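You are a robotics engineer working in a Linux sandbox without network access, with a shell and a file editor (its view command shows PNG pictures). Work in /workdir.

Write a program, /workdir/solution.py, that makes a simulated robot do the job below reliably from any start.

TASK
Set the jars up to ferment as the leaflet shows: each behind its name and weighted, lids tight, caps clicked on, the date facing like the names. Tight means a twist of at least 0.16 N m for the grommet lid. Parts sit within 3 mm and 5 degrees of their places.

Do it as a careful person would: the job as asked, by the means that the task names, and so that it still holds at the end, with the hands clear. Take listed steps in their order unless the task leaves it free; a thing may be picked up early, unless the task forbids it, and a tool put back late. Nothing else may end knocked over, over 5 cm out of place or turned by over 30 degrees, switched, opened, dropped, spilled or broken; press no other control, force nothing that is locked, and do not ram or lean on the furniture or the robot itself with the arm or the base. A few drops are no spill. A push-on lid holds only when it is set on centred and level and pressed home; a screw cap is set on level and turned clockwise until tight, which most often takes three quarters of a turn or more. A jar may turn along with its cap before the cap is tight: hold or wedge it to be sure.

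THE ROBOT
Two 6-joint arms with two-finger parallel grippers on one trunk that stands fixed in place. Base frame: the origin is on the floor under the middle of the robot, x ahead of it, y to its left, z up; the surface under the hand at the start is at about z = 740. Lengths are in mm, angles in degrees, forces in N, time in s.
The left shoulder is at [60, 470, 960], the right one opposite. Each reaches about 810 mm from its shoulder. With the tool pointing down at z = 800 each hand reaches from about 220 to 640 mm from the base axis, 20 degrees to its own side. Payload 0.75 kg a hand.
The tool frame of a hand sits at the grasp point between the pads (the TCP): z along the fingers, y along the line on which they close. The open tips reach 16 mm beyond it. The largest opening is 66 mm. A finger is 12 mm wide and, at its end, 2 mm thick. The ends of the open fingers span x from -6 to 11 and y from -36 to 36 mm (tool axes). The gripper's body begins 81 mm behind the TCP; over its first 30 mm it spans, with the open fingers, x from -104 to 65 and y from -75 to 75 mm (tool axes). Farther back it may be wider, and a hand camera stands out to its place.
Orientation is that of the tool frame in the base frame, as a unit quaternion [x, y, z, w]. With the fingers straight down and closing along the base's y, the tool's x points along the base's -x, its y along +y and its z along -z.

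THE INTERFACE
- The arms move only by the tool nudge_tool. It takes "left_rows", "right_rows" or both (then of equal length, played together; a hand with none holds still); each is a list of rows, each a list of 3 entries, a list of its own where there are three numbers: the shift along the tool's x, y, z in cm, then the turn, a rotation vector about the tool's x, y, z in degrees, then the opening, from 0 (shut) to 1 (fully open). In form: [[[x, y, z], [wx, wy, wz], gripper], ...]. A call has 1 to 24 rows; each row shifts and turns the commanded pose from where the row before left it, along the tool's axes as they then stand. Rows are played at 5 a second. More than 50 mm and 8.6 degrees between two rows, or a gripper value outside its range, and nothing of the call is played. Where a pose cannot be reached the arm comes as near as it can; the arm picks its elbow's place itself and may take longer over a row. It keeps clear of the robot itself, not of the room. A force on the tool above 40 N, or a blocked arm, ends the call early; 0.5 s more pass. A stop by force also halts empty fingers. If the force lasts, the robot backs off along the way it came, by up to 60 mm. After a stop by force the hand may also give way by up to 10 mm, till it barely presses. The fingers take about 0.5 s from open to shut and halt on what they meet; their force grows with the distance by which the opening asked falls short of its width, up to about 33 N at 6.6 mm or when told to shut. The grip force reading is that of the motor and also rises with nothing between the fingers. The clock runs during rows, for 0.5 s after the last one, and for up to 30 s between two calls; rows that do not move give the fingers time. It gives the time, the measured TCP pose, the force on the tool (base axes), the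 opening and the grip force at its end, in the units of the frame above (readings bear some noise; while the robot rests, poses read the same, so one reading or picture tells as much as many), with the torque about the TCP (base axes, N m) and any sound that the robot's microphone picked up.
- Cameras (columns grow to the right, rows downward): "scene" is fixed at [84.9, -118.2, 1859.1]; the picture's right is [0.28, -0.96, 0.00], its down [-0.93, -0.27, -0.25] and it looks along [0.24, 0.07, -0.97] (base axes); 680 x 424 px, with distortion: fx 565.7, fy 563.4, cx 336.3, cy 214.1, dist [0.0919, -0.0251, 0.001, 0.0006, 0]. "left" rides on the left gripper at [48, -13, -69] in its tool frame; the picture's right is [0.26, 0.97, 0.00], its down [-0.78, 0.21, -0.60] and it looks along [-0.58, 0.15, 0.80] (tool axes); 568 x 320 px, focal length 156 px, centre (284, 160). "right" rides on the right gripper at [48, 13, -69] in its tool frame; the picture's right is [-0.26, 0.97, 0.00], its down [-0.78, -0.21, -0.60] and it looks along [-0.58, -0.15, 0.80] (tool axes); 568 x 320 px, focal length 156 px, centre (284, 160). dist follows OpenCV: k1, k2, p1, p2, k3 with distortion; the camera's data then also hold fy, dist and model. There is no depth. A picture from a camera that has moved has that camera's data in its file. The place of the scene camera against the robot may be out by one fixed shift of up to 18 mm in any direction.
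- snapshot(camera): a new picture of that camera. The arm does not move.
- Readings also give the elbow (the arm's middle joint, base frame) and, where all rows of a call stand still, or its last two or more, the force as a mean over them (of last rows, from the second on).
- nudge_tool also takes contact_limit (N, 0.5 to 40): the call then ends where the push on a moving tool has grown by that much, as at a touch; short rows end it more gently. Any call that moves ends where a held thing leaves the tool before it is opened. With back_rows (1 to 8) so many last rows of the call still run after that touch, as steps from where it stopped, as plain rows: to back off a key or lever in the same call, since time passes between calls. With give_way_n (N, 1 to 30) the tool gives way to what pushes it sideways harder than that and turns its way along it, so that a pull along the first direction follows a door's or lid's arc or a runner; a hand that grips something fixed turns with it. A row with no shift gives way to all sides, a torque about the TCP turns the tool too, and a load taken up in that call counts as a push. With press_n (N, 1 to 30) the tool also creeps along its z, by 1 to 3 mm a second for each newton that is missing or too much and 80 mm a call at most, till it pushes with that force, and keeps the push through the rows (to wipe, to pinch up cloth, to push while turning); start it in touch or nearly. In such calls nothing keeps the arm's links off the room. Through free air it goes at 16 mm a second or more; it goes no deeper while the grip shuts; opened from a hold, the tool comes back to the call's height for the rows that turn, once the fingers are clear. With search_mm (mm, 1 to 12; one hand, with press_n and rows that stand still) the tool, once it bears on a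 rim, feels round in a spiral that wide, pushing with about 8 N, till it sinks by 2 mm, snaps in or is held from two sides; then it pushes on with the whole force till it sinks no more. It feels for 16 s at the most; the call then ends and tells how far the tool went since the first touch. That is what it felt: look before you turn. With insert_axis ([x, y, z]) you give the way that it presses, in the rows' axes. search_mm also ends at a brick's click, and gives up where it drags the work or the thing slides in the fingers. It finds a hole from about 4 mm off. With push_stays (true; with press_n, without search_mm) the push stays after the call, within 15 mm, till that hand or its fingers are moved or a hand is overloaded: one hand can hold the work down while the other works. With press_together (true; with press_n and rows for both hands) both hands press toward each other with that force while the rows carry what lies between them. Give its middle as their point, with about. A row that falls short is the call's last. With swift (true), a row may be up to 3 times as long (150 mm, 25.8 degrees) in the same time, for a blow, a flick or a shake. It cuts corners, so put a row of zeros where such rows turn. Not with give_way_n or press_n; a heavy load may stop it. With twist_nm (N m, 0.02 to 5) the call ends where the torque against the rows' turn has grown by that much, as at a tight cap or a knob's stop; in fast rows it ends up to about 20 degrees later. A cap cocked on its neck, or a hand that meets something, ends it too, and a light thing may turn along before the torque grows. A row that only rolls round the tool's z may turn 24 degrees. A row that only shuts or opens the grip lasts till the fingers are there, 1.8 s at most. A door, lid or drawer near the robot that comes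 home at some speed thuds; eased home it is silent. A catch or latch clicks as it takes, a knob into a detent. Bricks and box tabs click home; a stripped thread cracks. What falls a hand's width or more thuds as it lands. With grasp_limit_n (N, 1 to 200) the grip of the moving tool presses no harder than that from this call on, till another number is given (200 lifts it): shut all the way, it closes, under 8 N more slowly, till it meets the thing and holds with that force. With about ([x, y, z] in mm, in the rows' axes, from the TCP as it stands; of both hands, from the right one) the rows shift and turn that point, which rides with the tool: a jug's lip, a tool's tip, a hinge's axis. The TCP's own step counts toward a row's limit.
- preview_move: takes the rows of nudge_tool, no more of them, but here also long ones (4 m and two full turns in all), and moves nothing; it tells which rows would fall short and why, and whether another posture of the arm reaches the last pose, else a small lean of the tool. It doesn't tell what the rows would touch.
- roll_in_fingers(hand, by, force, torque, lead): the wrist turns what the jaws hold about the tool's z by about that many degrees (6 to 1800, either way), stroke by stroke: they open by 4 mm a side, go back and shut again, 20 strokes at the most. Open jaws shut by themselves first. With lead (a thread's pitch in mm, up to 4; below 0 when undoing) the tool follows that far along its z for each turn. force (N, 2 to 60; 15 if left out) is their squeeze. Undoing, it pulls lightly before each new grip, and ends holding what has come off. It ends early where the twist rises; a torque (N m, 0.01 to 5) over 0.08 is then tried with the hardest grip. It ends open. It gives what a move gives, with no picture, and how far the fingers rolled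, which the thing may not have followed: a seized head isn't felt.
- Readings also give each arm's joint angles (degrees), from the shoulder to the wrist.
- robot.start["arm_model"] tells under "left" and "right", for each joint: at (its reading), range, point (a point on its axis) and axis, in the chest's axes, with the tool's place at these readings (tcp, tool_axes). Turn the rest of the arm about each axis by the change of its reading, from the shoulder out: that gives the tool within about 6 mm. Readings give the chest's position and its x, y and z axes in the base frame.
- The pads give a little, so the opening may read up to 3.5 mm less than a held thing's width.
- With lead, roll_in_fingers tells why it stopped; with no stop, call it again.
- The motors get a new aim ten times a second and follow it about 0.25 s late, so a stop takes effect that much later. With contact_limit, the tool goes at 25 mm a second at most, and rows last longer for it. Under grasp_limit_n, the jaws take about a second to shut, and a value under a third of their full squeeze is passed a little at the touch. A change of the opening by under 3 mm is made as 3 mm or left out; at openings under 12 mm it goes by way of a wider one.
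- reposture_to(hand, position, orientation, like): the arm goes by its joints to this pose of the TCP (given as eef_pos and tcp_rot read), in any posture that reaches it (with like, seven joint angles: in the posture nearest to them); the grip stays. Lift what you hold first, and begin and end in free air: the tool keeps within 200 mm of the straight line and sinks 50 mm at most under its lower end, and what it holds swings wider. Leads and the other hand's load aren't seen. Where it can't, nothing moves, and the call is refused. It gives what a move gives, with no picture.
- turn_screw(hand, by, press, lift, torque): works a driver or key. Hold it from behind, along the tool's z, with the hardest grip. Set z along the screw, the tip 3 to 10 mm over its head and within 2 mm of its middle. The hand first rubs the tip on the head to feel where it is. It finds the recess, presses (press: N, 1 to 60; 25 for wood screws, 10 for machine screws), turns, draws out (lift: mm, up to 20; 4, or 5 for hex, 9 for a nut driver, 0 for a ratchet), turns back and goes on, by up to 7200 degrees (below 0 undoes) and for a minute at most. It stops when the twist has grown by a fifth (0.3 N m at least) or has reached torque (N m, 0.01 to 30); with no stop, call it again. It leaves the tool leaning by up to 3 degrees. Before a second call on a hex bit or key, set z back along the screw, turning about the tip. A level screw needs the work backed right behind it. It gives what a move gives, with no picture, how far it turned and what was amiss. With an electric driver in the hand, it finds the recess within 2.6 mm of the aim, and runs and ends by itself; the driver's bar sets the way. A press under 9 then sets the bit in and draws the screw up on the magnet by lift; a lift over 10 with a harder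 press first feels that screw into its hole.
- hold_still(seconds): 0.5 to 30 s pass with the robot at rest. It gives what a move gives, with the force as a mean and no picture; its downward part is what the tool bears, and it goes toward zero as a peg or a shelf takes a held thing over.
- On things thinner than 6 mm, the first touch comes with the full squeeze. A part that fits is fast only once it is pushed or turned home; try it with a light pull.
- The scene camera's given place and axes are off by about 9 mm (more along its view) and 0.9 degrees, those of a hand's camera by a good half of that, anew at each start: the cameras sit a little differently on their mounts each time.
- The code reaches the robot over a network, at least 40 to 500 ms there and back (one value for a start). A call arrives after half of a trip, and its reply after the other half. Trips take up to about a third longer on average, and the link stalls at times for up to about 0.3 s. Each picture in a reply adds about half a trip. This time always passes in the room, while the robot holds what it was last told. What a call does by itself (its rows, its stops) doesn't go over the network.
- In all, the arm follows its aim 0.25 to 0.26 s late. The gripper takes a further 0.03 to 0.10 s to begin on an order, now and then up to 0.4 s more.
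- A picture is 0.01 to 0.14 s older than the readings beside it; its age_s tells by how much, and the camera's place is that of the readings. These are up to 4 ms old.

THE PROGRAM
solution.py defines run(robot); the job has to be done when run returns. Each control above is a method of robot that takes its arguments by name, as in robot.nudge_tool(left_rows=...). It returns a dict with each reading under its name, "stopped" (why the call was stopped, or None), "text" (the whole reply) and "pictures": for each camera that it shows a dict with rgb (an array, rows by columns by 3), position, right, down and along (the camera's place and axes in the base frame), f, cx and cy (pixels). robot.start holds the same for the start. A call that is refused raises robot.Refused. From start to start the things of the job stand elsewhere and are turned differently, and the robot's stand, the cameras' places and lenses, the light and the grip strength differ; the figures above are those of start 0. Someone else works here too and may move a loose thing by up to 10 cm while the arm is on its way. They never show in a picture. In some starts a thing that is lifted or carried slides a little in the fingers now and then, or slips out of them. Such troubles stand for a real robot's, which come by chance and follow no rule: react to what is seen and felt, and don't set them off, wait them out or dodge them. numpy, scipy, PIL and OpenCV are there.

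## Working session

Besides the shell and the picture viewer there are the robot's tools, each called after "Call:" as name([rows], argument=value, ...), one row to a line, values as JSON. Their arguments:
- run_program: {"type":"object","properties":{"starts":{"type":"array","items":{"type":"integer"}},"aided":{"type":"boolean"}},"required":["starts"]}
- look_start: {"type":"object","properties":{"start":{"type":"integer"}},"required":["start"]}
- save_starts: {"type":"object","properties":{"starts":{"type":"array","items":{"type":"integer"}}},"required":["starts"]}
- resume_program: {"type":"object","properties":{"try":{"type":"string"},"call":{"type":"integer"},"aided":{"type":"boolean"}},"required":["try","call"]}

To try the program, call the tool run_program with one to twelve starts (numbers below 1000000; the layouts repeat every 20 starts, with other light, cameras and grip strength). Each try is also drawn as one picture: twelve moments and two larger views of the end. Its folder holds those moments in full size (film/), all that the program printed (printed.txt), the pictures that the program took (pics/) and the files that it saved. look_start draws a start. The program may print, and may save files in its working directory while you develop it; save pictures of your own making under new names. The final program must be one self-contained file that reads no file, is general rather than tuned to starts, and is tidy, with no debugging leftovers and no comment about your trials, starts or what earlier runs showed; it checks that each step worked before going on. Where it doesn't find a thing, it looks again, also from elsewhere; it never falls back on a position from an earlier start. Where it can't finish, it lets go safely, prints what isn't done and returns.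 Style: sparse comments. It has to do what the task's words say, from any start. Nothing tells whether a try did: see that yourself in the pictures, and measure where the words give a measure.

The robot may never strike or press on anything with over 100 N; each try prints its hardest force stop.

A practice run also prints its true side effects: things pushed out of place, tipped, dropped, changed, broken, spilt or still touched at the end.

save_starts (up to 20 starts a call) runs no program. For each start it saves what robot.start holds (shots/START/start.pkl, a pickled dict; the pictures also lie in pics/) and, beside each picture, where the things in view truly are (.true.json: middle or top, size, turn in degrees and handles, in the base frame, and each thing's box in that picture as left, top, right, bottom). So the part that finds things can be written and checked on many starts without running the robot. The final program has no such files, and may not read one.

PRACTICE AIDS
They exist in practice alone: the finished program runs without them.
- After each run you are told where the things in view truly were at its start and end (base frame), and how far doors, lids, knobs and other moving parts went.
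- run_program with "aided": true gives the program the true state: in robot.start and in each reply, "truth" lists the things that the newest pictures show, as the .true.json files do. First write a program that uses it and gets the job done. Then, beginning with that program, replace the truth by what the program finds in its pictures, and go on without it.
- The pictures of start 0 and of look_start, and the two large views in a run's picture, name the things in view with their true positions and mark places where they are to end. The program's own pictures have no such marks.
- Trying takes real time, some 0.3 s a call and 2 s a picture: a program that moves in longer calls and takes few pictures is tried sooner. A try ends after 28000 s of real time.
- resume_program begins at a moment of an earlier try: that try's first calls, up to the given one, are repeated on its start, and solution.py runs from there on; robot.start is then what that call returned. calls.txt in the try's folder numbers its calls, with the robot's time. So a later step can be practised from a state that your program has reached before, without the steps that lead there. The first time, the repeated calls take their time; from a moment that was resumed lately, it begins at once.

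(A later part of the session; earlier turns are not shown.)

```bash
cd /workdir; cat src/da_find.py src/e_plan.py src/f_load.py
```

```text
CELL = 2.0
PLAN_X, PLAN_Y = np.arange(-170, 271, CELL), np.arange(-480, 481, CELL)
AROUND = circle(1, 0, 24).out


def zone(image, inner, outer):
    """The mean of a plan over a ring round each of its cells."""
    steps = CELL * np.arange(-int(outer / CELL) - 1, int(outer / CELL) + 2)
    away = np.hypot(*np.meshgrid(steps, steps))
    weights = np.clip((outer - away) / CELL + 0.5, 0, 1) * np.clip((away - inner) / CELL + 0.5, 0, 1)
    return cv2.filter2D(image, -1, weights / weights.sum())


def beside(image, by):
    """The values of a plan at a distance from each of its cells."""
    shift = np.array([[1, 0, -by[1] / CELL], [0, 1, -by[0] / CELL]])
    return cv2.warpAffine(image, shift, image.shape[1::-1], borderMode=cv2.BORDER_REPLICATE)


def roundness(image, radius):
    """How much of a circle round each cell lies on edges that run along it."""
    image, parts = blur(image, 0.7), []
    for out in AROUND:
        across, along = (np.linalg.norm(beside(image, radius * out + step) - beside(image, radius * out - step), axis=2)
                         for step in (CELL * out, CELL * np.cross(Z, out)))
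        parts.append((across - along) / (across + along + 0.12))
    return np.mean(parts, axis=0)


def ridge(image, radius):
    """How much of a circle round each cell is brighter than both its sides."""
    parts = [beside(image, radius * out) - np.maximum(*(beside(image, (radius + k) * out) for k in (-4, 4)))
             for out in AROUND]
    return np.clip(np.divide(parts, 0.1), -0.3, 1).mean(axis=0)


class Plan:
    """The table from above, put together from several views. Colours are logarithms, over the mat's."""

    def __init__(self, views, frame):
        self.frame, self.mat_colours = frame, {view: view.mat_colour() for view in views}

    def points(self, z):
        return (self.frame @ grid(PLAN_X, PLAN_Y, [z - CADDY_Z])).reshape(len(PLAN_X), len(PLAN_Y), 3)

    def colours(self, points, normal=Z, steepness=0.55):
        return np.array([view.colours(points, normal, steepness) - mat for view, mat in self.mat_colours.items()])

    def level(self, z, rank=0.5, unseen=0.0):
        """The colours that the views agree on at a height."""
        stack = np.sort(self.colours(self.points(z)), axis=0)
        place = rank * np.maximum(np.isfinite(stack).sum(axis=0, keepdims=True) - 1, 0)
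        picks = [np.take_along_axis(stack, k(place).astype(int), axis=0)[0] for k in (np.floor, np.ceil)]
        return np.nan_to_num(np.mean(picks, axis=0), nan=unseen)

    def mat(self):
        image = self.level(MAT_Z, unseen=9)
        blue = (np.ptp(image, axis=2) < 0.2) & (abs(image[..., 1]) < 0.5)
        cells = np.argwhere(cv2.morphologyEx(blue.astype(np.uint8), cv2.MORPH_OPEN, np.ones((7, 7))))
        low, high = np.percentile(cells, [0.2, 99.8], axis=0) * CELL + [PLAN_X[0], PLAN_Y[0]]
        return Block(self.frame @ Pose(at_height((low + high) / 2, 0)), *(high - low) / 2, 0, np.inf)

    def likeness(self, kind):
        """How much each cell looks like the place of a thing of that kind; about 1 at a true one."""
        if kind is SLATE:
            dark = cv2.blur(np.clip(-self.level(MAT_Z + 60, 0.7).max(axis=2) / 0.4, 0, 1), (21, 1))
            return dark - np.maximum(beside(dark, 22 * X), beside(dark, -22 * X))
        image = self.level(MAT_Z + {JAR: 76, WEIGHT: 9, LID: 15, AIRLOCK: 70, CAP: 12}[kind])
        red, green, blue = image.transpose(2, 0, 1).copy()
        if kind is JAR:
            return roundness(image, 25.2) * np.clip(zone(np.maximum(red, green) - blue, 0, 22) / 0.45, 0, 1) / 0.55
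        if kind is AIRLOCK:
            return ridge(red, 14.6) / 0.7
        if kind is LID:
            white = np.clip(np.minimum(red - 0.3, blue + 0.2) / 0.4, 0, 1)
            return zone(white, 16, 25) - np.maximum(zone(white, 0, 5), zone(white, 32, 38))
        paint = red - green - 0.5 if kind is CAP else 3 * np.minimum(green - (red + blue) / 2, green + 0.15)
        paint = np.clip(paint / 0.5, 0, 1)
        return zone(paint, 0, 16) - zone(paint, 22, 27)

    def check(self, kind, pose):
        """Fits the thing's edges in the best views. Gives its pose and how well they were met."""
        fits, middle = [], pose @ (0.7 * kind.height * Z)
        for view in sorted(self.mat_colours, key=lambda view: norm(view.camera.p - middle)):
            outline = outline_of(kind, pose.inv() @ view.camera.p)
            if len(fits) < 4 and np.isfinite(view.colours(pose @ outline.points)).mean() > 0.8:
                fits.append(sight(view, outline, pose, 10 if kind is SLATE else 4, view.hidden, 4.0 * (kind is SLATE)))
        pairs = [(a.towards(b, 0.5), (one + two) / 2) for (a, one), (b, two) in combinations(fits, 2)
                 if norm(a.p - b.p) < 4]
        return max(pairs, key=lambda pair: pair[1], default=(pose, 0))

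    def find(self, kind, count, area, taken):
        """The poses of up to `count` things of a kind in an area, clear of the blocks that are taken."""
        points = self.points(MAT_Z + 4 * (kind is AIRLOCK))
        score = self.likeness(kind) * (area.distance(points) < 5 - 0.6 * kind.radius)
        for block in taken:
            score[block.distance(points) < 0.6 * kind.radius] = 0
        found = []
        while score.max() > 0.3 and len(found) < count + 8:
            peak = np.unravel_index(score.argmax(), score.shape)
            pose, met = self.check(kind, Pose(points[peak], self.frame.R))
            found.append((min(score[peak], 1) * met * (met > (0.4 if kind is JAR else 0.55)), pose, score[peak], met))
            score[np.linalg.norm(points - points[peak], axis=2) < 1.5 * kind.radius] = 0
        self.found = sorted(found, key=lambda item: -item[0])
        return [item[1] for item in self.found[:count] if item[0] > 0.3]

    def hue(self, points, normal=Z, steepness=0.55, rank=50):
        """The hue at those points, in degrees: low for chilies, middling for carrots, high for greens."""
        red, green, blue = np.nanpercentile(self.colours(points, normal, steepness), rank, axis=(0, 1))
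        return heading([2 * red - green - blue, np.sqrt(3) * (green - blue)])
def clearance(points, blocks):
    return min(block.distance(points).min() for block in blocks)


def hand_points(opening):
    sections = np.array([[[-1.5, 0, 16.8], [5.3, 0, 16.8], [5.3, 2.2, 16.8], [-1.5, 2.2, 16.8]],
                         [[-18, 4.6, -30], [18, 4.6, -30], [18, 23, -30], [-18, 23, -30]],
                         [[-25, 7, -55], [33, 7, -55], [33, 39, -55], [-25, 39, -55]]])
    finger = np.vstack([np.linspace(a, b, 6).reshape(-1, 3) for a, b in zip(sections, sections[1:])]) + opening / 2 * Y
    body = grid([-38, 0, 38], np.linspace(-75, 75, 7), [-81])
    bracket = grid([-104, -82, -60], [-28, 0, 28], [-81])
    camera = grid([28, 48, 68], [-36, -12, 12, 36], [-62])
    return np.vstack([finger, finger * [1, -1, 1], body, bracket, camera])


def thing_points(kind):
    if kind is SLATE:
        return grid([0], [-25, 0, 25], [0, 35])
    return np.vstack([np.zeros(3)] + [circle(kind.radius, z * Z, 12).points for z in (0, kind.height / 2)])


def grip_pose(kind, place, yaw, lean):
    axes = pointing(yaw, lean)
    return Pose(place + kind.pads * Z - axes @ PAD, axes)


def stance(arm, kind, place, lean, blocks):
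    """The cost and yaw of the best way for the hand to hold a thing at a place, if there is one."""
    outward = heading(place.p - arm.shoulder)
    yaws = [place.yaw] if kind is SLATE else outward + np.arange(-90, 91, 15)
    found, hand = [], hand_points(kind.gap)
    for yaw in sorted(yaws, key=lambda yaw: abs(yaw - outward)):
        tool = grip_pose(kind, place.p, yaw, lean)
        above = tool.shifted(kind.headroom * Z)
        if arm.reaches(tool, 2) and arm.reaches(above, 2):
            room, stretch = clearance(tool @ hand, blocks), max(45 - arm.joints_at(above)[ELBOW], 0)
            if room > 1.5:
                cramp = 2 * max(12 - room, 0) + 4 * max(5 - room, 0)
                found.append((abs(yaw - outward) / 12 + cramp + 0.4 * stretch, yaw))
            if room > 12:
                break
    return min(found, default=None)


@dataclass
class Leg:
    """One arm takes a thing to a place."""
    cost: float
    arm: Arm
    lean: float
    take_yaw: float
    put_yaw: float
    place: Pose
    last: bool = False


def least_lean(arm, kind, places):
    """How far the hand has to lean outward to get there at all."""
    leans = np.radians(np.arange(0, 61, 5))
    away = np.linalg.norm((places - arm.shoulder - arm.errors[BASE])[..., :2], axis=-1, keepdims=True)
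    up = places[..., 2:] + kind.pads + kind.headroom - arm.shoulder[2] + (HAND + PAD[2]) * np.cos(leans)
    return 5 * np.sum(np.hypot(away - (HAND + PAD[2]) * np.sin(leans), up) > 603, axis=-1)


def plan_leg(arm, kind, start, place, most, blocks, take_blocks):
    least = max(least_lean(arm, kind, start.p), least_lean(arm, kind, place.p))
    legs = []
    for lean in np.arange(least, min(most, least + 25) + 1, 5):
        put = stance(arm, kind, place, lean, blocks)
        take = put and stance(arm, kind, start, lean, take_blocks)
        if take:
            legs.append(Leg(0.6 * lean + take[0] + put[0], arm, lean, take[1], put[1], place))
            if take[0] + put[0] < 3:
                break
    return min(legs, key=lambda leg: leg.cost, default=None)


def relays(arms, thing, seat, blocks, seat_blocks, spots):
    """Costs and first legs of routes by way of a free spot, where the thing is taken anew."""
    kind = thing.kind
    room = np.min([block.distance(spots + Z) for block in blocks], axis=0) - kind.radius
    spots, room = spots[room > 6], room[room > 6]
    way = np.linalg.norm(spots - thing.pose.p, axis=1)
    for first, second in product(arms, arms):
        leans = [np.maximum(least_lean(arm, kind, spots), least_lean(arm, kind, end.p))
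                 for arm, end in ((first, thing.pose), (second, seat))]
        guess = leans[0] + 2 * leans[1] + np.maximum(22 - room, 0) + 0.02 * way
        tried, found = [], 0
        for k in np.argsort(guess):
            if found == 6 or len(tried) == 40:
                break
            if leans[0][k] > 35 or leans[1][k] > kind.lean or any(norm(spots[k] - spot.p) < 17 for spot in tried):
                continue
            tried.append(Pose(spots[k]))
            two = plan_leg(second, kind, tried[-1], seat, kind.lean, seat_blocks, blocks)
            one = two and plan_leg(first, kind, thing.pose, tried[-1], 35, blocks, blocks)
            if one:
                found += 1
                yield 18 + 0.5 * one.cost + two.cost + 0.2 * guess[k], one


def plan_route(arms, thing, seat, blocks, seat_blocks, spots):
    """The next leg on a thing's way to its seat."""
    direct = [plan_leg(arm, thing.kind, thing.pose, seat, thing.kind.lean, seat_blocks, blocks) for arm in arms]
    routes = [(leg.cost, replace(leg, last=True)) for leg in direct if leg]
    if thing.kind.stands_alone and not any(cost < 18 for cost, _ in routes):
        routes += relays(arms, thing, seat, blocks, seat_blocks, spots)
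    if not routes:
        raise Trouble(f"no arm can bring the {thing} to its place")
    return min(routes, key=lambda route: route[0])[1]


def plan_path(arm, goal, points, blocks, floor):
    """Joint values that take `points` of the tool up, over the blocks and down to `goal`; far ways over `floor`."""
    def raised(pose, z):
        return arm.within_reach(Pose(at_height(pose.p, max(z, pose.p[2])), pose.R))

    def room(path, floor=0):
        swept = np.array([arm.tool_at(q) @ points for q in path])
        return min(clearance(swept, blocks), swept[..., 2].min() - floor)

    start, best = arm.goal, None
    ends = min(room([arm.aim]), room([arm.joints_for(goal)]), 8)
    for z in np.arange(min(start.p[2], goal.p[2]), 1090, 15):
        up, over = raised(start, z), raised(goal, z)
        across = arm.sweep(arm.joints_for(up), arm.joints_for(over))
        path = arm.line(start, up, 120) + across + arm.line(over, goal, 120)
        score = min(room(across, floor if norm((goal.p - start.p)[:2]) > 70 else 0) - 14, room(path) - ends + 1)
        if best is None or score > best[0]:
            best = score, path
        if score >= 0:
            break
    if best[0] < -8:
        raise Trouble("there is no free way for the hand")
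    return best[1]


SLIDES = grid(np.arange(-7, 7.1, 0.5), [0], np.arange(-5, 11.1, 1))
TIPPINGS = np.array([0, -4, 4, -8, 8, -13, 13, -18, 18])
HOLD_SPREAD = [1, 0.7, 0.7, 0.7, 1, 0.8]
TIP_COST, SHIFT_COST = 0.004, 0.006


@dataclass
class Load:
    """A thing between the fingers."""
    arm: Arm
    thing: Thing
    hold: Pose  # in the tool's frame
    origin: Pose = None  # where it was taken
    seated: bool = False

    @property
    def pose(self):
        return self.arm.tool @ self.hold

    @property
    def held(self):
        return abs(self.arm.opening - self.thing.kind.width) < 4

    def tool_for(self, pose):
        return pose @ self.hold.inv()

    def move(self, *poses, **options):
        self.arm.move(*map(self.tool_for, poses), **options)

    def settle(self, pose, within, tries):
        self.arm.settle(self.tool_for(pose), within, self.hold.p, tries)

    def bear(self, force, aside=np.zeros(3)):
        """Presses the thing down with that force; 0 just carries it."""
        self.arm.press((self.thing.kind.weight * (force <= 0) - force) * Z + aside)

    def sight(self, view):
        """Measures how the thing sits in the fingers, where it may have slid. False if it isn't made out."""
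        kind, guesses = self.thing.kind, []
        for tip in TIPPINGS[abs(TIPPINGS) <= kind.tips]:
            pose = view.tool @ Pose(PAD, turn(tip * Y)) @ self.hold.shifted(-PAD)
            outline = outline_of(kind, pose.inv() @ view.camera.p, not self.seated)
            laid = outline.moved(pose)
            shifts = SLIDES @ view.tool.R.T
            scores = agreement(view, laid.points + shifts[:, None], view.trace(laid)[1], view.hidden)
            shift = shifts[np.argmax(scores - SHIFT_COST * np.linalg.norm(shifts, axis=1))]
            pose, met = fit(view, outline, pose.shifted(shift), HOLD_SPREAD, view.hidden, kind.pads * Z)
            laid = outline.moved(pose)
            score = agreement(view, laid.points, view.trace(laid)[1], view.hidden)
            guesses.append((score - TIP_COST * abs(tip) - SHIFT_COST * norm(shift), met, view.tool.inv() @ pose))
        _, met, hold = max(guesses, key=lambda guess: guess[0])
        if met > 0.4:
            self.hold = hold
        return met > 0.4

    def hides(self, view):
        return view.cover(view.hidden.copy(), view.tool @ self.hold @ bulk(self.thing.kind))

    def peck(self, rim):
        """Comes down lightly on the rim of a seat. True if the thing went in."""
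        self.move(rim.shifted(6 * Z), speed=40)
        self.move(rim.shifted(-2 * Z), speed=18)
        for force in (1.5, 3, 4.5):
            self.bear(force)
            if self.pose.p[2] < rim.p[2] - 3.3:
                return norm((self.pose.p - rim.p)[:2]) < 5
            if self.arm.force[2] > 4.5:
                break
        self.arm.push = self.thing.kind.weight * Z
        return False

    def lower(self, seat):
        """Goes down till the thing stands. True if that is at the seat."""
        self.arm.push = np.zeros(3)
        start, end = self.arm.goal @ self.hold, seat.shifted(-Z)
        stages = int((start.p[2] - end.p[2]) / 9) + 1
        for stage in range(1, stages + 1):
            self.move(start.towards(end, stage / stages), speed=30)
            if stage < stages and self.arm.force[2] > 9:
                return False
        for force in (2, 4, 7, 10):
            self.bear(force)
            down = self.pose.p[2] < seat.p[2] + min(self.thing.kind.depth / 2, 6)
            if down and (force > 4 or self.arm.force[2] > 3):
                return True
        return False

    def steer(self, seat, force):
        """Presses down, and makes up for the hand's drift to the side."""
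        drift = at_height(self.pose.p - seat.p, 0)
        self.arm.aim = self.arm.joints_for(self.arm.goal.shifted(-0.6 * drift))
        self.bear(force)

    def click(self, seat, most):
        """Presses harder and harder till a snap is heard, and eases off."""
        force = 3
        while force < most and not self.arm.snapped:
            force += 3
            self.steer(seat, force)
        for force in (*range(force - 6, 1, -6), 1):
            self.steer(seat, force)
```

```bash
cd /workdir; cat src/g_scene.py src/h_job.py src/z_run.py
```

```text
PLACES = np.vstack([POCKETS, SLOT])
PLACE_NAMES = ("left pocket", "middle pocket", "right pocket", "slot")
COUNTS = {CAP: 3, LID: 3, JAR: 3, WEIGHT: 3, AIRLOCK: 3, SLATE: 1}
CONTENTS = grid(range(-14, 15, 4), range(-14, 15, 4), [76])
NAME_PLATE = grid([-44], range(-36, 37, 2), range(-24, -7, 2))


class Scene:
    """What is known of the table, and how the hands get about over it."""

    def __init__(self, robot):
        self.arms = [Arm(robot, "left"), Arm(robot, "right")]
        self.caddy = self.mat = self.load = None
        self.things, self.stacks = [], [[] for _ in PLACES]
        self.fixtures = [Block(Pose(np.zeros(3)), 900, 900, 0, 900)]

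    def loose(self, kind=None):
        placed = sum(self.stacks, [])
        return [thing for thing in self.things if thing not in placed and kind in (None, thing.kind)]

    def blocks(self, *without):
        caddy = [Block(self.caddy @ Pose(8 * X), 52, 150, 0, CADDY_Z)] if self.caddy else []
        return caddy + self.fixtures + [thing.block for thing in self.things if thing not in without]

    def spots(self):
        """Places on the mat where a thing can be set down for a while."""
        xs, ys = (np.arange(-half + 30, half - 29, step) for half, step in ((self.mat.half_x, 6), (self.mat.half_y, 12)))
        return self.mat.pose @ grid(xs, ys, [MAT_Z - CADDY_Z])

    def travel(self, arm, goal):
        load = self.load if self.load and self.load.arm is arm else None
        points = hand_points(arm.opening if load else max(arm.grip, arm.opening))
        if load:
            points = np.vstack([points, load.hold @ thing_points(load.thing.kind)])
        floor = max((thing.block.top for thing in self.loose() if not load or thing is not load.thing), default=0)
        arm.follow(plan_path(arm, goal, points, self.blocks(load and load.thing), floor))

    def park(self, arm):
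        place = Pose(arm.shoulder + [250, 20 * arm.side, 50], pointing(0))
        if norm(arm.tool.p - place.p) > 30:
            arm.grip = WIDEST
            self.travel(arm, place)

    def make_room(self, arm):
        self.park(self.arms[arm is self.arms[0]])

    def view_from(self, arm, pose):
        """Looks from that pose, or from as near to it as the arm gets."""
        arm.grip = WIDEST
        self.travel(arm, arm.within_reach(pose, 8))
        arm.play([arm.command])
        return arm.look()

    def view_over(self, arm, point, yaw):
        return self.view_from(arm, Pose(at_height(point - 45 * turn(yaw * Z)[:, 0], 1000), pointing(yaw)))

    def view_half(self, arm, caddy, shift):
        return [self.view_over(arm, caddy @ [x + shift, arm.side * (y + shift), 0], arm.side * (yaw + shift))
                for x, y, yaw in ((40, 110, 0), (130, 230, -20), (120, 350, -35), (40, 290, 0))]

    def calibrate(self, arm):
        """Learns the arm's errors from the caddy's edges. Gives the caddy's x, y and yaw, and the views."""
        for x, y in ((330, 110), (400, 150), (270, 80), (330, 250), (400, 40)):
            arm.move(Pose(np.array([x, arm.side * y, 1030.0]), pointing(0)), rest=1)
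            view = arm.look()
            match_fingers(arm, [view])
            view.update()
            values = spot_caddy(view)
            match = values is not None and match_caddy(view, caddy_pose(values))
            if match:
                break
        else:
            raise Trouble("the caddy was not found")
        views, matches = [view], [match]
        values = calibrate(arm, views, matches, values)
        for pose in calibration_poses(arm, caddy_pose(values)):
            arm.move(pose, rest=1)
            views.append(arm.look())
            matches.append(match_caddy(views[-1], caddy_pose(values)))
            match_fingers(arm, views)
            values = calibrate(arm, views, matches, values)
        if sum(map(bool, matches)) < 4:
            raise Trouble(f"the {arm.name} camera does not make out the caddy")
        return values, views

    def survey(self):
        caddies, views = [], []
        for arm in self.arms:
            self.make_room(arm)
            values, seen = self.calibrate(arm)
            caddies.append(values)
            views += seen + self.view_half(arm, caddy_pose(values), 0)
        self.caddy = unite(self.arms, caddies)
        for shift in (30, -30, None):
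            if self.take_stock(views):
                break
            if shift is None:
                raise Trouble("not all parts were found")
            views += self.view_all(shift)
        self.note_fixtures()
        self.read_names()

    def view_all(self, shift):
        views = []
        for arm in self.arms:
            self.make_room(arm)
            views += self.view_half(arm, self.caddy, shift)
        return views

    def take_stock(self, views):
        for view in views:
            view.update()
        plan = Plan(views, self.caddy)
        self.mat, self.things = plan.mat(), []
        for kind, count in COUNTS.items():
            taken = self.blocks()[:1] + [thing.block for thing in self.things]
            self.things += [Thing(kind, pose) for pose in plan.find(kind, count, self.mat, taken)]
        for jar in self.loose(JAR):
            jar.hue = plan.hue(jar.pose @ CONTENTS)
        return len(self.things) == sum(COUNTS.values())

    def note_fixtures(self):
        """The robot's platform, the leaflet that leans behind the mat, and the stands of the airlocks and the slate."""
        self.fixtures = [Block(Pose(np.zeros(3)), 172, 700, 0, 825)]
        self.fixtures += [Block(self.mat.pose @ Pose((self.mat.half_x + 145 + 25 * k) * X), 115, 700, 0, 830 + 60 * k)
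                          for k in range(4)]
        self.fixtures += [Block(Pose(thing.pose.p, self.caddy.R), 18, 36, 0, 778)
                          for thing in self.things if not thing.kind.stands_alone]

    def read_names(self):
        """The name plates have the colours of the jars' contents, so both sort alike by hue."""
        arm = min(self.arms, key=lambda arm: norm(arm.shoulder - self.caddy.p))
        self.make_room(arm)
        views = []
        for back in (70, 85, 55):
            views.append(self.view_from(arm, Pose(self.caddy @ [-back, 0, 115], pointing(self.caddy.yaw, 25))))
            plan = Plan(views, self.caddy)
            hues = [plan.hue(self.caddy @ (NAME_PLATE + pocket), -self.caddy.R[:, 0], 0.2, 15) for pocket in POCKETS]
            if np.diff(np.sort(hues)).min() > 8:
                for jar, place in zip(sorted(self.loose(JAR), key=lambda jar: jar.hue), np.argsort(hues)):
                    jar.place = place
                return
        raise Trouble("the names could not be read")

    def jar_of(self, hue):
        return min((thing for thing in self.things if thing.kind is JAR), key=lambda jar: abs(jar.hue - hue))

    def seek(self, thing):
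        """Finds a thing anew: round the place where it was, then all over the mat."""
        arm, last = min(self.arms, key=lambda arm: norm(arm.shoulder - thing.pose.p)), thing.pose.p
        self.make_room(arm)
        outward = heading(last - arm.shoulder)
        views = [self.view_over(arm, last + turn(outward * Z) @ [x, y, 0], outward + yaw)
                 for x, y, yaw in ((0, 75, -15), (45, 0, 0), (-10, -75, 15))]
        for area in (Block(Pose(last), 0, 0, 130, np.inf), self.mat, None):
            if area is None:
                raise Trouble(f"the {thing} was not found")
            if area is self.mat:
                views += self.view_all(0)
            plan = Plan(views, self.caddy)
            taken = self.blocks()[:1] + [other.block for other in self.things if other is not thing]
            found = plan.find(thing.kind, 3, area, taken)
            if thing.kind is JAR:
                found = [pose for pose in found if self.jar_of(plan.hue(pose @ CONTENTS)) is thing]
            if found:
                thing.pose = found[0]
                return

    def locate(self, view, thing, reach, hidden=None):
        outline = outline_of(thing.kind, thing.pose.inv() @ view.camera.p)
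        hidden = view.hidden if hidden is None else hidden
        pose, met = sight(view, outline, thing.pose, reach, hidden, 3.0 * (thing.kind is SLATE))
        if met > 0.45:
            thing.pose = pose
        return met > 0.45

    def locate_caddy(self, view, place, hidden):
        outline = CADDY_TOP + SLOT_RIM
        outline = outline[np.linalg.norm(outline.points - PLACES[place], axis=1) < 85]
        for thing in sum(self.stacks, []):
            view.cover(hidden, thing.pose @ bulk(thing.kind))
        pose, met = sight(view, outline, self.caddy, 4, hidden, 0.7)
        if met > 0.45:
            self.caddy = pose
        return met > 0.45


STEPS = ([(SLATE, 3)] + [(kind, k) for kind in (JAR, WEIGHT, LID) for k in (2, 1, 0)]
         + [(kind, k) for kind in (AIRLOCK, CAP) for k in (0, 1, 2)])
SWING = 160  # degrees that the wrist turns to either side


class Job(Scene):
    def __init__(self, robot):
        super().__init__(robot)
        self.arm, self.thing, self.leg = self.arms[0], None, None  # those at work

    def base(self, kind, place):
        """The thing that the next one is set on, if it isn't the caddy."""
        stack = self.stacks[place]
        return None if kind in (SLATE, JAR) else stack[0] if kind in (WEIGHT, LID) else stack[-1]

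    def seat(self, kind, place):
        base = self.base(kind, place)
        return Pose(at_height(base.pose.p if base else self.caddy @ PLACES[place], kind.seat), self.caddy.R)

    def grasp(self, yaw, lean):
        """Looks at the thing from close by and shuts the fingers on it."""
        arm, thing, kind = self.arm, self.thing, self.thing.kind
        self.make_room(arm)
        arm.grip = kind.gap
        grip = grip_pose(kind, thing.pose.p, yaw, lean)
        self.travel(arm, grip.shifted(kind.lift * Z))
        for height, within, tries, reach in ((kind.lift, 3, 2, 8), (kind.lift - 6, 1.2, 4, 4)):
            arm.settle(grip.shifted(height * Z), within, tries=tries)
            expected = thing.pose.p
            if not self.locate(arm.look(), thing, reach) or norm(thing.pose.p - expected) > reach - 1:
                raise Trouble(f"the {thing} is not where it was")
            yaw = thing.pose.yaw if kind is SLATE else yaw
            grip = grip_pose(kind, thing.pose.p, yaw, lean)
        leeway = np.array([2.5, 2.5, 5] if kind.tall else [2, 2.5, 2])
        for attempt in range(8):
            arm.move(grip.shifted(5 * Z), speed=50)
            arm.move(grip, speed=15)
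            miss = (arm.tool @ PAD - grip @ PAD) @ turn(yaw * Z)
            if np.all(abs(miss) < leeway * (1 + 0.07 * attempt)):
                break
            arm.learn(0.5, 1)
            arm.move(grip.shifted(12 * Z), speed=40)
        else:
            raise Trouble(f"the fingers did not get round the {thing}")
        origin = thing.pose if kind is SLATE else Pose(thing.pose.p, turn(arm.tool.yaw * Z))
        hold = arm.tool.inv() @ origin
        hold.p[1] = 0
        arm.fingers(0)
        self.load = Load(arm, thing, hold, origin)
        if not self.load.held:
            raise Trouble(f"the fingers missed the {thing}")
        return self.load

    def stands(self):
        """Looks from where the hand is, and from a little higher, whether the thing stands where it should."""
        for _ in range(3):
            if self.locate(self.arm.look(), self.thing, 6):
                return True
            self.arm.move(self.arm.goal.shifted(8 * Z) @ Pose(np.zeros(3), turn(8 * Z)), speed=60, rest=1)
        return False

    def release(self):
        """Opens the fingers on the standing thing, draws back and looks at it."""
        load, arm, thing = self.load, self.arm, self.thing
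        arm.drag[:] = 0
        load.bear(1)
        thing.pose = Pose(at_height(load.pose.p, thing.pose.p[2]), turn(load.pose.yaw * Z))
        arm.push, self.load = np.zeros(3), None
        arm.fingers(thing.kind.gap)
        arm.move(arm.goal.shifted(thing.kind.lift * Z), speed=60, rest=1)
        if not self.stands():
            raise Trouble(f"the {thing} does not stand where it was set")

    def set_down(self, place):
        load = self.load
        above = place.shifted(max(load.thing.kind.lift - 10, 25) * Z)
        self.travel(load.arm, load.tool_for(above))
        load.settle(above, 2, 3)
        load.sight(load.arm.look())
        load.move(above, speed=50)
        if not load.lower(place):
            raise Trouble(f"the {load.thing} cannot be set down")
        load.thing.pose = place
        self.release()

    def aim_at(self, place, axes, side):
        """Holds the load beside its seat and measures both in one picture."""
        load, arm, kind = self.load, self.arm, self.thing.kind
        base, seat = self.base(kind, place), Pose(self.seat(kind, place).p, axes)
        tool = load.tool_for(seat.shifted((kind.depth + 20) * Z))
        points = np.vstack([hand_points(kind.width), load.hold @ thing_points(kind)])
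        for aside in np.array([side, -side, 0]) * (8 if kind is SLATE else 2 * kind.radius + 8):
            beside = tool.shifted(aside * tool.R[:, 1])
            if aside and not (arm.reaches(beside, 2) and clearance(beside @ points, self.blocks(load.thing)) > 8):
                continue
            self.travel(arm, beside)
            arm.settle(beside, 4, tries=1)
            view = arm.look()
            if not load.sight(view):
                continue
            hidden = load.hides(view)
            if self.locate(view, base, 5, hidden) if base else self.locate_caddy(view, place, hidden):
                return Pose(self.seat(kind, place).p, self.caddy.R if kind is SLATE else axes)
        raise Trouble(f"the {load.thing} and its seat are not in sight")

    def sits(self, seat):
        """A look shows whether a tall thing went in, or only gave way in the fingers."""
        load, kind = replace(self.load, seated=True), self.thing.kind
        return not kind.tall or load.sight(self.arm.look()) and norm(load.pose.p - seat.p) < kind.depth / 2

    def insert(self, place, axes):
        """Sets the load into its seat, feeling for the way in."""
        load, kind = self.load, self.thing.kind
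        for attempt in range(12):
            seat = self.aim_at(place, axes, self.arm.side * (-1) ** (attempt // 2))
            spread = min(0.25 * attempt, 1.6) * turn(137.5 * attempt * Z)[:, 0]
            rim = seat.shifted(kind.depth * Z + spread)
            load.move(rim.shifted(16 * Z), rim.shifted(10 * Z), speed=70)
            load.settle(rim.shifted(10 * Z), 0.5, 6)
            if any(load.peck(rim) for _ in range(3)) and load.lower(seat) and self.sits(seat):
                load.thing.pose, load.seated = seat, True
                return
            load.arm.push = kind.weight * Z
            load.move(rim.shifted(16 * Z), speed=40)
        raise Trouble(f"the {load.thing} did not go into its seat")

    def bring(self, place):
        """Brings the thing into its seat, by way of a free spot where one grasp won't do. Ends holding it."""
        thing, kind = self.thing, self.thing.kind
        for _ in range(4):
            seat = self.seat(kind, place)
            if not self.load:
                self.leg = plan_route(self.arms, thing, seat, self.blocks(thing),
                                      self.blocks(thing, *self.stacks[place]), self.spots())
                self.arm = self.leg.arm
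                self.grasp(self.leg.take_yaw, self.leg.lean)
                self.arm.push, self.arm.snapped = kind.weight * Z, False
                self.arm.move(self.arm.goal.shifted(kind.lift * Z), speed=60)
            if self.leg.last:
                yaw = heading(seat.p - self.arm.shoulder) + SWING if kind is LID else self.leg.put_yaw
                return self.insert(place, seat.R if kind is SLATE else turn(yaw * Z))
            self.set_down(Pose(self.leg.place.p, turn(self.leg.put_yaw * Z)))
        raise Trouble(f"the {thing} did not get to its place")

    def screw(self):
        """Turns the lid down, pressing the jar against its pocket so that it can't turn along."""
        lid, arm = self.thing, self.arm
        inward, yaw = unit(at_height(arm.shoulder - lid.pose.p, 0)), heading(lid.pose.p - arm.shoulder) + SWING
        free = []
        for down, aside in ((4, 0), (8, 6), (11, 7.5), (14, 9)):
            load = self.load or self.grasp(yaw, 0)
            load.seated, start = True, lid.pose.p
            load.move(Pose(start, turn(yaw * Z)), speed=30)
            load.bear(down, aside * inward)
            turned = tight = 0
            while turned < 2 * SWING and tight < 2:
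                turned = min(turned + (80 if not aside else 10 if tight else 32), 2 * SWING)
                lid.pose = Pose(at_height(start, max(start[2] - PITCH * turned / 360, TIGHT_Z)))
                load.move(Pose(lid.pose.p, turn((yaw - turned) * Z)), rest=bool(aside))
                twist = arm.torque[2]
                if not aside:
                    free.append(twist)
                tight = tight + 1 if twist > min(np.median(free), 0.12) + 0.18 else 0
            load.move(Pose(lid.pose.p, turn((yaw - turned + 1.5 * bool(tight)) * Z)))
            for force in (8, 8, 8, 4) if aside else ():
                load.steer(lid.pose, force)
            self.release()
            if tight >= 2 and lid.pose.p[2] < TIGHT_Z + 1.6:
                return
        raise Trouble("the lid did not get tight")

    def click(self):
        """Presses the cap home: as it is held, and else with the shut fingers on its top."""
        cap, arm = self.thing, self.arm
        if self.load:
            self.load.click(cap.pose, 24)
            self.release()
        if not arm.snapped:
            axes = pointing(heading(cap.pose.p - arm.shoulder), self.leg.lean)
            tool = Pose(cap.pose.p + CAP.height * Z - axes @ TIPS, axes)
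            finger = Load(arm, cap, tool.inv() @ cap.pose)
            arm.grip = 0
            self.travel(arm, tool.shifted(18 * Z))
            finger.settle(cap.pose.shifted(10 * Z), 1, 4)
            finger.move(cap.pose, speed=20)
            finger.click(cap.pose, 30)
            arm.push, arm.grip = np.zeros(3), CAP.gap
            arm.move(grip_pose(CAP, cap.pose.p, arm.goal.yaw, self.leg.lean).shifted(CAP.lift * Z), speed=40, rest=2)
            if not (self.stands() and arm.snapped):
                raise Trouble("the cap did not click")

    def draw_back(self):
        """After a mishap: lets go of what stands or is lost, and lifts the hand."""
        arm, load, kind = self.arm, self.load, self.thing.kind
        if load and not load.held and not load.seated:
            load.thing.pose = Pose(at_height(load.pose.p, load.origin.p[2]), load.origin.R)
        if load and (load.seated or not load.held):
            self.load = None
        arm.push = kind.weight * Z * bool(self.load)
        arm.relax()
        if not self.load:
            arm.fingers(kind.gap)
        arm.move(arm.goal.shifted(np.clip(1010 - arm.goal.p[2], 0, kind.lift) * Z), speed=50)

    def recover(self, place, put_back):
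        """Finds out where the thing is after a mishap. True if it is in its seat."""
        self.draw_back()
        thing, kind, last = self.thing, self.thing.kind, self.thing.pose
        if self.load:
            if put_back and kind.stands_alone:
                self.set_down(self.load.origin)
            return False
        seat = self.seat(kind, place)
        if norm((last.p - seat.p)[:2]) < 40:
            thing.pose = last if abs(last.p[2] - seat.p[2]) < 8 else seat
            self.travel(self.arm, grip_pose(kind, seat.p, self.leg.put_yaw, self.leg.lean).shifted(kind.lift * Z))
            if self.stands():
                return True
        self.seek(thing)
        return False

    def fit_in(self, kind, place):
        seat = self.seat(kind, place)
        self.thing = min((thing for thing in self.loose(kind) if thing.place in (None, place)),
                         key=lambda thing: norm(thing.pose.p - seat.p))
        for attempt in range(8):
            try:
                if not (attempt and self.recover(place, put_back=attempt % 2 == 0)):
                    self.bring(place)
                if kind is LID:
                    self.screw()
                elif kind is CAP:
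                    self.click()
                elif self.load:
                    self.release()
                return self.stacks[place].append(self.thing)
            except Trouble as trouble:
                print(f"{trouble}.")
        raise Trouble(f"the {self.thing} could not be fitted")

    def leave(self):
        """Puts back what is still held, and takes the hands away."""
        with suppress(Trouble):
            if self.load:
                self.draw_back()
            if self.load:
                self.set_down(self.load.origin)
        with suppress(Trouble):
            if self.load:
                self.load.seated = True
                self.draw_back()
        for arm in self.arms:
            with suppress(Trouble):
                self.park(arm)

    def left_to_do(self):
        steps = STEPS[sum(map(len, self.stacks)):]
        return ", ".join(f"{kind.name} ({PLACE_NAMES[place]})" for kind, place in steps)

    def work(self):
        self.survey()
        for kind, place in STEPS:
            self.fit_in(kind, place)


def run(robot):
    job = Job(robot)
    try:
        job.work()
        print("The jars are set up.")
    except Trouble as trouble:
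        print(f"Giving up: {trouble}. Not done: {job.left_to_do()}.")
    finally:
        job.leave()
```

```bash
cd /workdir; cat dev/y1.py; echo ------; cat dev/h8.py; echo ------; cat dev/h3.py; echo -----; cat dev/rec.py; echo ----; cat dev/plan2.py; cat dev/ed.py
```

```text
import time as _time, traceback as _tb, builtins as _bi
KINDS={k.name:k for k in COUNTS}
_log=open('log.txt','w')
def log(*a): _bi.print(*a,file=_log,flush=True)
def print(*a): log('  !!',JOB.robot.n,*a); _bi.print(JOB.robot.n,*a)
def foot(t): return JOB.G@(np.array(t['centre'])-KINDS[t['name'].split()[-1]].height/2*Z)
def tname(t): return t.kind.name+('' if t.place is None else str(t.place))
class Dev(Job):
    def __init__(self,robot):
        super().__init__(robot); self.robot=robot; self.twists=[]; self.G=None; self.seen={}; self.hues=[]
    def truth(self,kind,near):
        T=[t for t in self.robot.last.get('truth') or [] if t['name'].endswith(kind.name)]
        return min(T,key=lambda t:norm(foot(t)-near),default=None) if self.G else None
    def vs(self,thing,p):
        t=self.truth(thing.kind,p)
        return f"e-t {p-foot(t)} tilt {t.get('tilt')}" if t else ''
    def note(self,view,tag,thing,prior,hold=None):
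        self.robot.note('view',name=tag,kind=thing.kind.name,label=thing.place,c=prior.p,R=prior.R,arm=view.arm.name,errors=view.arm.errors.copy(),q=view.q,opening=view.opening,hold=hold and (hold.p,hold.R),load=self.load and (self.load.thing.kind.name,self.load.hold.p,self.load.hold.R))
    def view_from(self,arm,pose):
        v=super().view_from(arm,pose)
        for t in self.robot.last.get('truth') or []: self.seen[tuple(t['centre'])]=t
        self.robot.note('view',name='over',kind='',arm=arm.name,errors=arm.errors.copy(),q=v.q,opening=v.opening)
        return v
    def take_stock(self,views):
        ok=super().take_stock(views); self.board=self.caddy; T=list(self.seen.values())
        A=np.array([t['centre'] for t in T if t['name']=='airlock']); self.true_caddy=None
        if len(A):
            self.true_caddy=np.round((A.mean(0)[:2]-[155,-290])/50)*50; self.G=self.board@Pose(np.array([*self.true_caddy,CADDY_Z])).inv()
        log('caddy',self.caddy.p,round(self.caddy.yaw,1),'true',self.true_caddy,'mat',self.mat.half_x,self.mat.half_y,self.arms[0].errors,self.arms[1].errors)
        if self.G: log('found',' '.join(f"{t.kind.name}:{min(norm(foot(u)-t.pose.p) for u in T if u['name'].endswith(t.kind.name)):.1f}" for t in self.things),[round(t.hue,2) for t in self.loose(JAR)])
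        self.robot.note('survey',views=[(v.arm.name,v.q,v.opening,v.rgb.astype(np.uint8),v.lens) for v in views],errors={a.name:a.errors for a in self.arms},caddy=np.r_[self.caddy.p[:2],self.caddy.yaw],
            things=[(t['name'].split()[-1],foot(t),t['name'].split()[-2] if 'jar' in t['name'] else '') for t in T if t['name'].split()[-1] in KINDS])
        return ok
    def read_names(self):
        try: super().read_names()
        finally: log('names',np.array(HUES[-3:]),[(t.place,t.pose.p) for t in self.loose(JAR)])
    def seek(self,thing):
        old=thing.pose.p; log(f'  SEEK {self.robot.n}',tname(thing),old)
        try: super().seek(thing)
        finally: log('  ->',thing.pose.p,self.vs(thing,thing.pose.p))
    def locate(self,view,thing,reach,hidden=None):
        prior=thing.pose; ok=super().locate(view,thing,reach,hidden); self.note(view,'locate',thing,prior)
        log(f'   {self.robot.n} locate {tname(thing)} {MET:.2f} moved',(thing.pose.p-prior.p)[:2],self.vs(thing,thing.pose.p)); return ok
    def locate_caddy(self,view,place,hidden):
        ok=super().locate_caddy(view,place,hidden); log(f'   {self.robot.n} caddy {MET:.2f}',(self.caddy.p-self.board.p)[:2],round(self.caddy.yaw-self.board.yaw,1)); return ok
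    def grasp(self,yaw,lean):
        log(f'  {self.robot.n} grasp {tname(self.thing)} {self.arm.name} lean {lean} at',self.thing.pose.p,'to',self.leg.place.p,'trim',self.arm.trim)
        load=super().grasp(yaw,lean); log('   hold',load.hold.p,'open',self.arm.opening); return load
    def insert(self,place,axes):
        super().insert(place,axes); log(f'   {self.robot.n} seated',self.load.pose.p-self.thing.pose.p,'F',self.arm.force,self.vs(self.thing,self.load.pose.p))
    def screw(self):
        self.twists=[]
        try: super().screw()
        finally: log('   twists',' '.join(f'{d:.0f}/{a:.0f}:{t:.2f}/{z:.0f}' for d,a,t,z in self.twists))
    def release(self):
        log('   let go at',self.load.pose.p-self.thing.pose.p,'F',self.arm.force); super().release()
    def fit_in(self,kind,place):
        log(f'== {self.robot.n} {kind.name} {place}'); self.save(); super().fit_in(kind,place)
    def save(self):
        B=lambda b:(b.pose.p,b.pose.R,b.half_x,b.half_y,b.radius,b.top)
        self.robot.note('state',n=self.robot.n,true_caddy=self.true_caddy,caddy=(self.caddy.p,self.caddy.R),board=(self.board.p,self.board.R),fixtures=[B(b) for b in self.fixtures],mat=B(self.mat),
            things=[(t.kind.name,t.pose.p,t.pose.R,t.hue,t.place) for t in self.things],stacks=[[self.things.index(t) for t in s] for s in self.stacks],arms=[{k:v for k,v in a.__dict__.items() if k not in('robot','reply')} for a in self.arms])
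    def restore(self):
        S=_pk.loads(STATE); B=lambda b:Block(Pose(*b[:2]),*b[2:]); self.caddy=Pose(*S['caddy']); self.board=Pose(*S['board']); self.fixtures=[B(b) for b in S['fixtures']]; self.mat=B(S['mat'])
        self.things=[Thing(KINDS[k],Pose(p,R),h,l) for k,p,R,h,l in S['things']]; self.stacks=[[self.things[k] for k in s] for s in S['stacks']]
        for a,d in zip(self.arms,S['arms']): a.__dict__.update(d)
        self.true_caddy=S['true_caddy']; self.robot.n=S['n']; del STEPS[:sum(map(len,self.stacks))]; self.left_to_do=lambda:''
        if self.true_caddy is not None: self.G=self.board@Pose(np.array([*self.true_caddy,CADDY_Z])).inv()
        self.survey=lambda:None
_sight,_peck,_steer=Load.sight,Load.peck,Load.steer
def sight_(self,view):
    old=self.hold; r=_sight(self,view); d=old.inv()@self.hold; JOB.note(view,'held',self.thing,view.tool@old,old)
    log(f'   {JOB.robot.n} held {r} shift',d.p,'turn',turn_of(d.R),JOB.vs(self.thing,self.pose@[0,0,self.thing.kind.height/2]-self.thing.kind.height/2*Z),'est',round(self.pose.tilt,1)); return r
def peck_(self,rim):
    r=_peck(self,rim); out=unit(at_height(rim.p-self.arm.shoulder,0)); e=self.pose.p-rim.p; log('    peck',r,np.array([e@out,e@np.cross(Z,out),e[2]]),'F',self.arm.force[2],'push',self.arm.push[2]); return r
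def steer_(self,seat,force):
    _steer(self,seat,force); log('    press',force,self.pose.p-seat.p,self.arm.force,self.arm.snapped)
Load.sight,Load.peck,Load.steer=sight_,peck_,steer_
MET=0; HUES=[]; _sight2,_hue,_move=sight,Plan.hue,Load.move
def sight(*a,**k):
    global MET
    r=_sight2(*a,**k); MET=r[1]; return r
def hue_(self,*a,**k):
    HUES.append(_hue(self,*a,**k)); return HUES[-1]
def move_(self,*poses,**k):
    _move(self,*poses,**k)
    if 'rest' in k: JOB.twists.append((-self.arm.push[2],wrap(heading(poses[-1].p-self.arm.shoulder)-poses[-1].yaw)+160,self.arm.torque[2],self.pose.p[2]-TIGHT_Z))
Plan.hue,Load.move=hue_,move_
def run(robot):
    global JOB
    np.set_printoptions(precision=1,suppress=True,linewidth=200); t0=_time.time()
    JOB=job=Dev(Recorder(robot))
    if 'STATE' in globals(): job.restore()
    if 'LAST' in globals(): del STEPS[LAST:]
    try: job.work(); log('DONE')
    except Exception as e: log(_tb.format_exc()[-900:]); print('FAILED',repr(e)[:150])
    job.leave()
    log('real',round(_time.time()-t0),'calls',job.robot.n)
------
import re,sys,glob,numpy as np
np.set_printoptions(precision=2,suppress=True)
R={}
for f in sorted(sum((glob.glob(f'/workdir/runs/{p}*/log.txt') for p in sys.argv[1:]),[])):
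    for l in open(f):
        m=re.match(r'\s+\d+ grasp ([a-z]+)\d? (\w+) lean (\d+)',l)
        if m: kind,arm,lean=m[1],m[2],int(m[3]); first=True
        m=re.match(r'\s+peck (\w+) \[(.*)\] F (\S+)',l)
        if m and lean<35:
            v=np.array(m[2].split(),float)
            if abs(v[:2]).max()<8: R.setdefault((kind,arm),[]).append([m[1]=='True',*v,float(m[3]),first])
            first=False
for k,r in sorted(R.items()):
    r=np.array(r); t=r[r[:,0]==1]; n=r[r[:,0]==0]
    print(k,'first-peck',r[r[:,5]==1,0].mean().round(2),'in',len(t),t[:,1:4].mean(0),t[:,1:4].std(0),'| miss',len(n),*( (n[:,1:4].mean(0),n[:,1:4].std(0)) if len(n) else ()))
------
import re,sys,glob
for f in sorted(glob.glob(f'/workdir/runs/{sys.argv[1]}*/log.txt')):
    out=[]; cur=None; last=0
    for l in open(f):
        m=re.match(r'== (\d+) (\w+) (\d)',l)
        if m: cur=[m[2][:2]+m[3],0,0,0,int(m[1])]; out.append(cur)
        elif cur:
            cur[1]+=' grasp ' in l; cur[2]+='peck' in l; cur[3]+='!!' in l
        m=re.match(r'real (\d+) calls (\d+)',l)
        if m: last=int(m[2])
    print(f.split('/')[-2][4:],' '.join(f"{c[0]}:{c[1]}g{c[2]}p"+'!'*c[3] for c in out),last,'DONE' if 'DONE' in open(f).read() else 'FAILED')
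-----

import pickle as _pk, os as _os
class Recorder:
    def __init__(self, robot):
        self._r = robot; self.start = robot.start; self.Refused = robot.Refused
        self._f = open('log.pkl', 'wb'); self.n = 0; self.last = robot.start
        self._put(('start', {}, robot.start))
    def _put(self, x):
        _pk.dump(x, self._f); self._f.flush()
    def note(self, tag, **kw):
        self._put(('note', tag, kw))
    def __getattr__(self, name):
        fn = getattr(self._r, name)
        def call(**kw):
            try:
                r = fn(**kw)
            except self.Refused as e:
                self._put(('refused', (name, kw), str(e))); raise
            self.n += 1; self.last = r
            self._put((name, kw, r)); return r
        return call
----
exec(open('/workdir/dev/env.py').read())
import pickle,json,time
np.set_printoptions(precision=0)
K={k.name:k for k in COUNTS}
for s in map(int,sys.argv[1:]):
    start=load('020_start4')[0][2]; T={}
    for f in glob.glob(f'/workdir/shots/{s}/**/*.true.json',recursive=True):
        d=json.load(open(f))
        for t in (d if isinstance(d,list) else d.get('things',d.get('truth',[]))): T[tuple(t['centre'])]=t
    job=Job(Fake(start)); A=np.array([t['centre'] for t in T.values() if t['name']=='airlock']); c=np.round((A.mean(0)[:2]-[155,-290])/50)*50
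    job.caddy=caddy_pose([*c,0]); job.mat=Block(job.caddy@Pose(50*X),157,417,0,np.inf)
    for t in T.values():
        k=K.get(t['name'].split()[-1])
        if k: job.things.append(Thing(k,Pose(np.array(t['centre'])-k.height/2*Z),0,{'chili':0,'green':1,'carrot':2}.get(t['name'].split()[-2]) if k is JAR else None))
    job.note_fixtures(); out=''; t0=time.time()
    for kind,place in STEPS:
        seat=job.seat(kind,place); L=[t for t in job.loose(kind) if t.place in (None,place)]
        if not L: out+=f' {kind.name[0]}?'; job.stacks[place].append(Thing(kind,seat)); continue
        th=min(L,key=lambda t:norm(t.pose.p-seat.p)); out+=' '+kind.name[0]+':'
        try:
            for _ in range(4):
                leg=plan_route(job.arms,th,seat,job.blocks(th),job.blocks(th,*job.stacks[place]),job.spots()); th.pose=leg.place; out+=f'{leg.arm.name[0].upper()}{leg.lean}'+('' if leg.cost<0.6*leg.lean+8 else f'({leg.cost-0.6*leg.lean:.0f})')
                if leg.last: break
        except Trouble: out+='FAIL'; th.pose=seat
        job.stacks[place].append(th)
    print(s,c,out,round(time.time()-t0))
def edit(path, pairs):
    path='/workdir/'+path; s=open(path).read()
    for a,b in pairs:
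        assert s.count(a)==1,(path,a,s.count(a))
        s=s.replace(a,b)
    open(path,'w').write(s)
```

```bash
cd /workdir; python dev/h3.py 027 2>&1 | cut -c1-220 | head -80; du -sh runs; df -h /workdir | tail -1
```

```text
start33 sl3:1g3p ja2:1g1p ja1:2g1p! ja0:1g1p we2:1g1p we1:1g1p we0:1g1p li2:3g16p li1:3g1p li0:2g1p ai0:1g130p!!! ai1:1g1p ai2:1g1p ca0:4g2p! ca1:2g37p!! ca2:1g2p 2042 DONE
start41 sl3:1g1p ja2:2g1p ja1:1g1p ja0:1g1p we2:2g1p we1:2g1p we0:1g1p li2:2g5p li1:3g4p li0:3g1p ai0:1g1p ai1:1g4p ai2:1g2p ca0:1g1p ca1:1g1p ca2:1g3p 823 DONE
start44 sl3:1g1p ja2:2g1p ja1:1g1p ja0:1g1p we2:2g1p we1:1g1p we0:1g1p li2:2g1p li1:3g1p li0:3g2p ai0:1g2p ai1:1g7p ai2:1g2p ca0:1g2p ca1:1g2p ca2:1g1p 803 DONE
start49 sl3:1g7p ja2:2g1p ja1:2g1p ja0:1g1p we2:1g1p we1:2g1p we0:1g1p li2:2g10p li1:2g3p li0:3g8p ai0:1g1p ai1:1g1p ai2:1g1p ca0:1g1p ca1:1g1p ca2:1g3p 875 DONE
start51 sl3:1g1p ja2:1g1p ja1:1g1p ja0:2g1p! we2:1g1p we1:1g1p we0:1g1p li2:2g2p li1:3g2p li0:3g1p ai0:1g8p ai1:1g1p ai2:1g1p ca0:2g1p ca1:1g8p ca2:1g4p 880 DONE
start54 sl3:1g1p ja2:2g1p ja1:1g1p ja0:1g1p we2:2g1p we1:1g1p we0:1g1p li2:2g1p li1:2g1p li0:2g1p ai0:1g2p ai1:1g1p ai2:1g1p ca0:1g1p ca1:1g2p ca2:1g2p 700 DONE
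start55 sl3:1g19p ja2:2g1p ja1:3g1p! ja0:1g1p we2:2g1p we1:2g1p we0:1g1p li2:2g1p li1:3g3p li0:4g1p ai0:1g1p ai1:1g1p ai2:1g1p ca0:1g1p ca1:1g1p ca2:1g5p 963 DONE
start60 sl3:1g1p ja2:1g1p ja1:1g1p ja0:1g1p we2:1g1p we1:1g1p we0:1g1p li2:2g8p li1:3g1p! li0:3g1p ai0:1g1p ai1:1g3p ai2:1g1p ca0:2g2p ca1:1g3p ca2:1g1p 757 DONE
start68 sl3:1g1p ja2:2g1p ja1:1g1p ja0:1g1p we2:2g1p we1:1g1p we0:1g1p li2:2g1p li1:2g1p li0:2g2p ai0:1g4p ai1:1g1p ai2:1g1p ca0:1g2p ca1:1g1p ca2:1g1p 708 DONE
start76 sl3:1g1p ja2:2g1p ja1:1g1p ja0:1g1p we2:2g1p we1:1g1p we0:1g1p li2:2g1p li1:3g19p li0:3g1p ai0:1g1p ai1:1g4p ai2:1g1p ca0:1g1p ca1:1g1p ca2:1g5p 845 DONE
3.3G	runs
/dev/vda        252G  5.0G   77G   7% /
```

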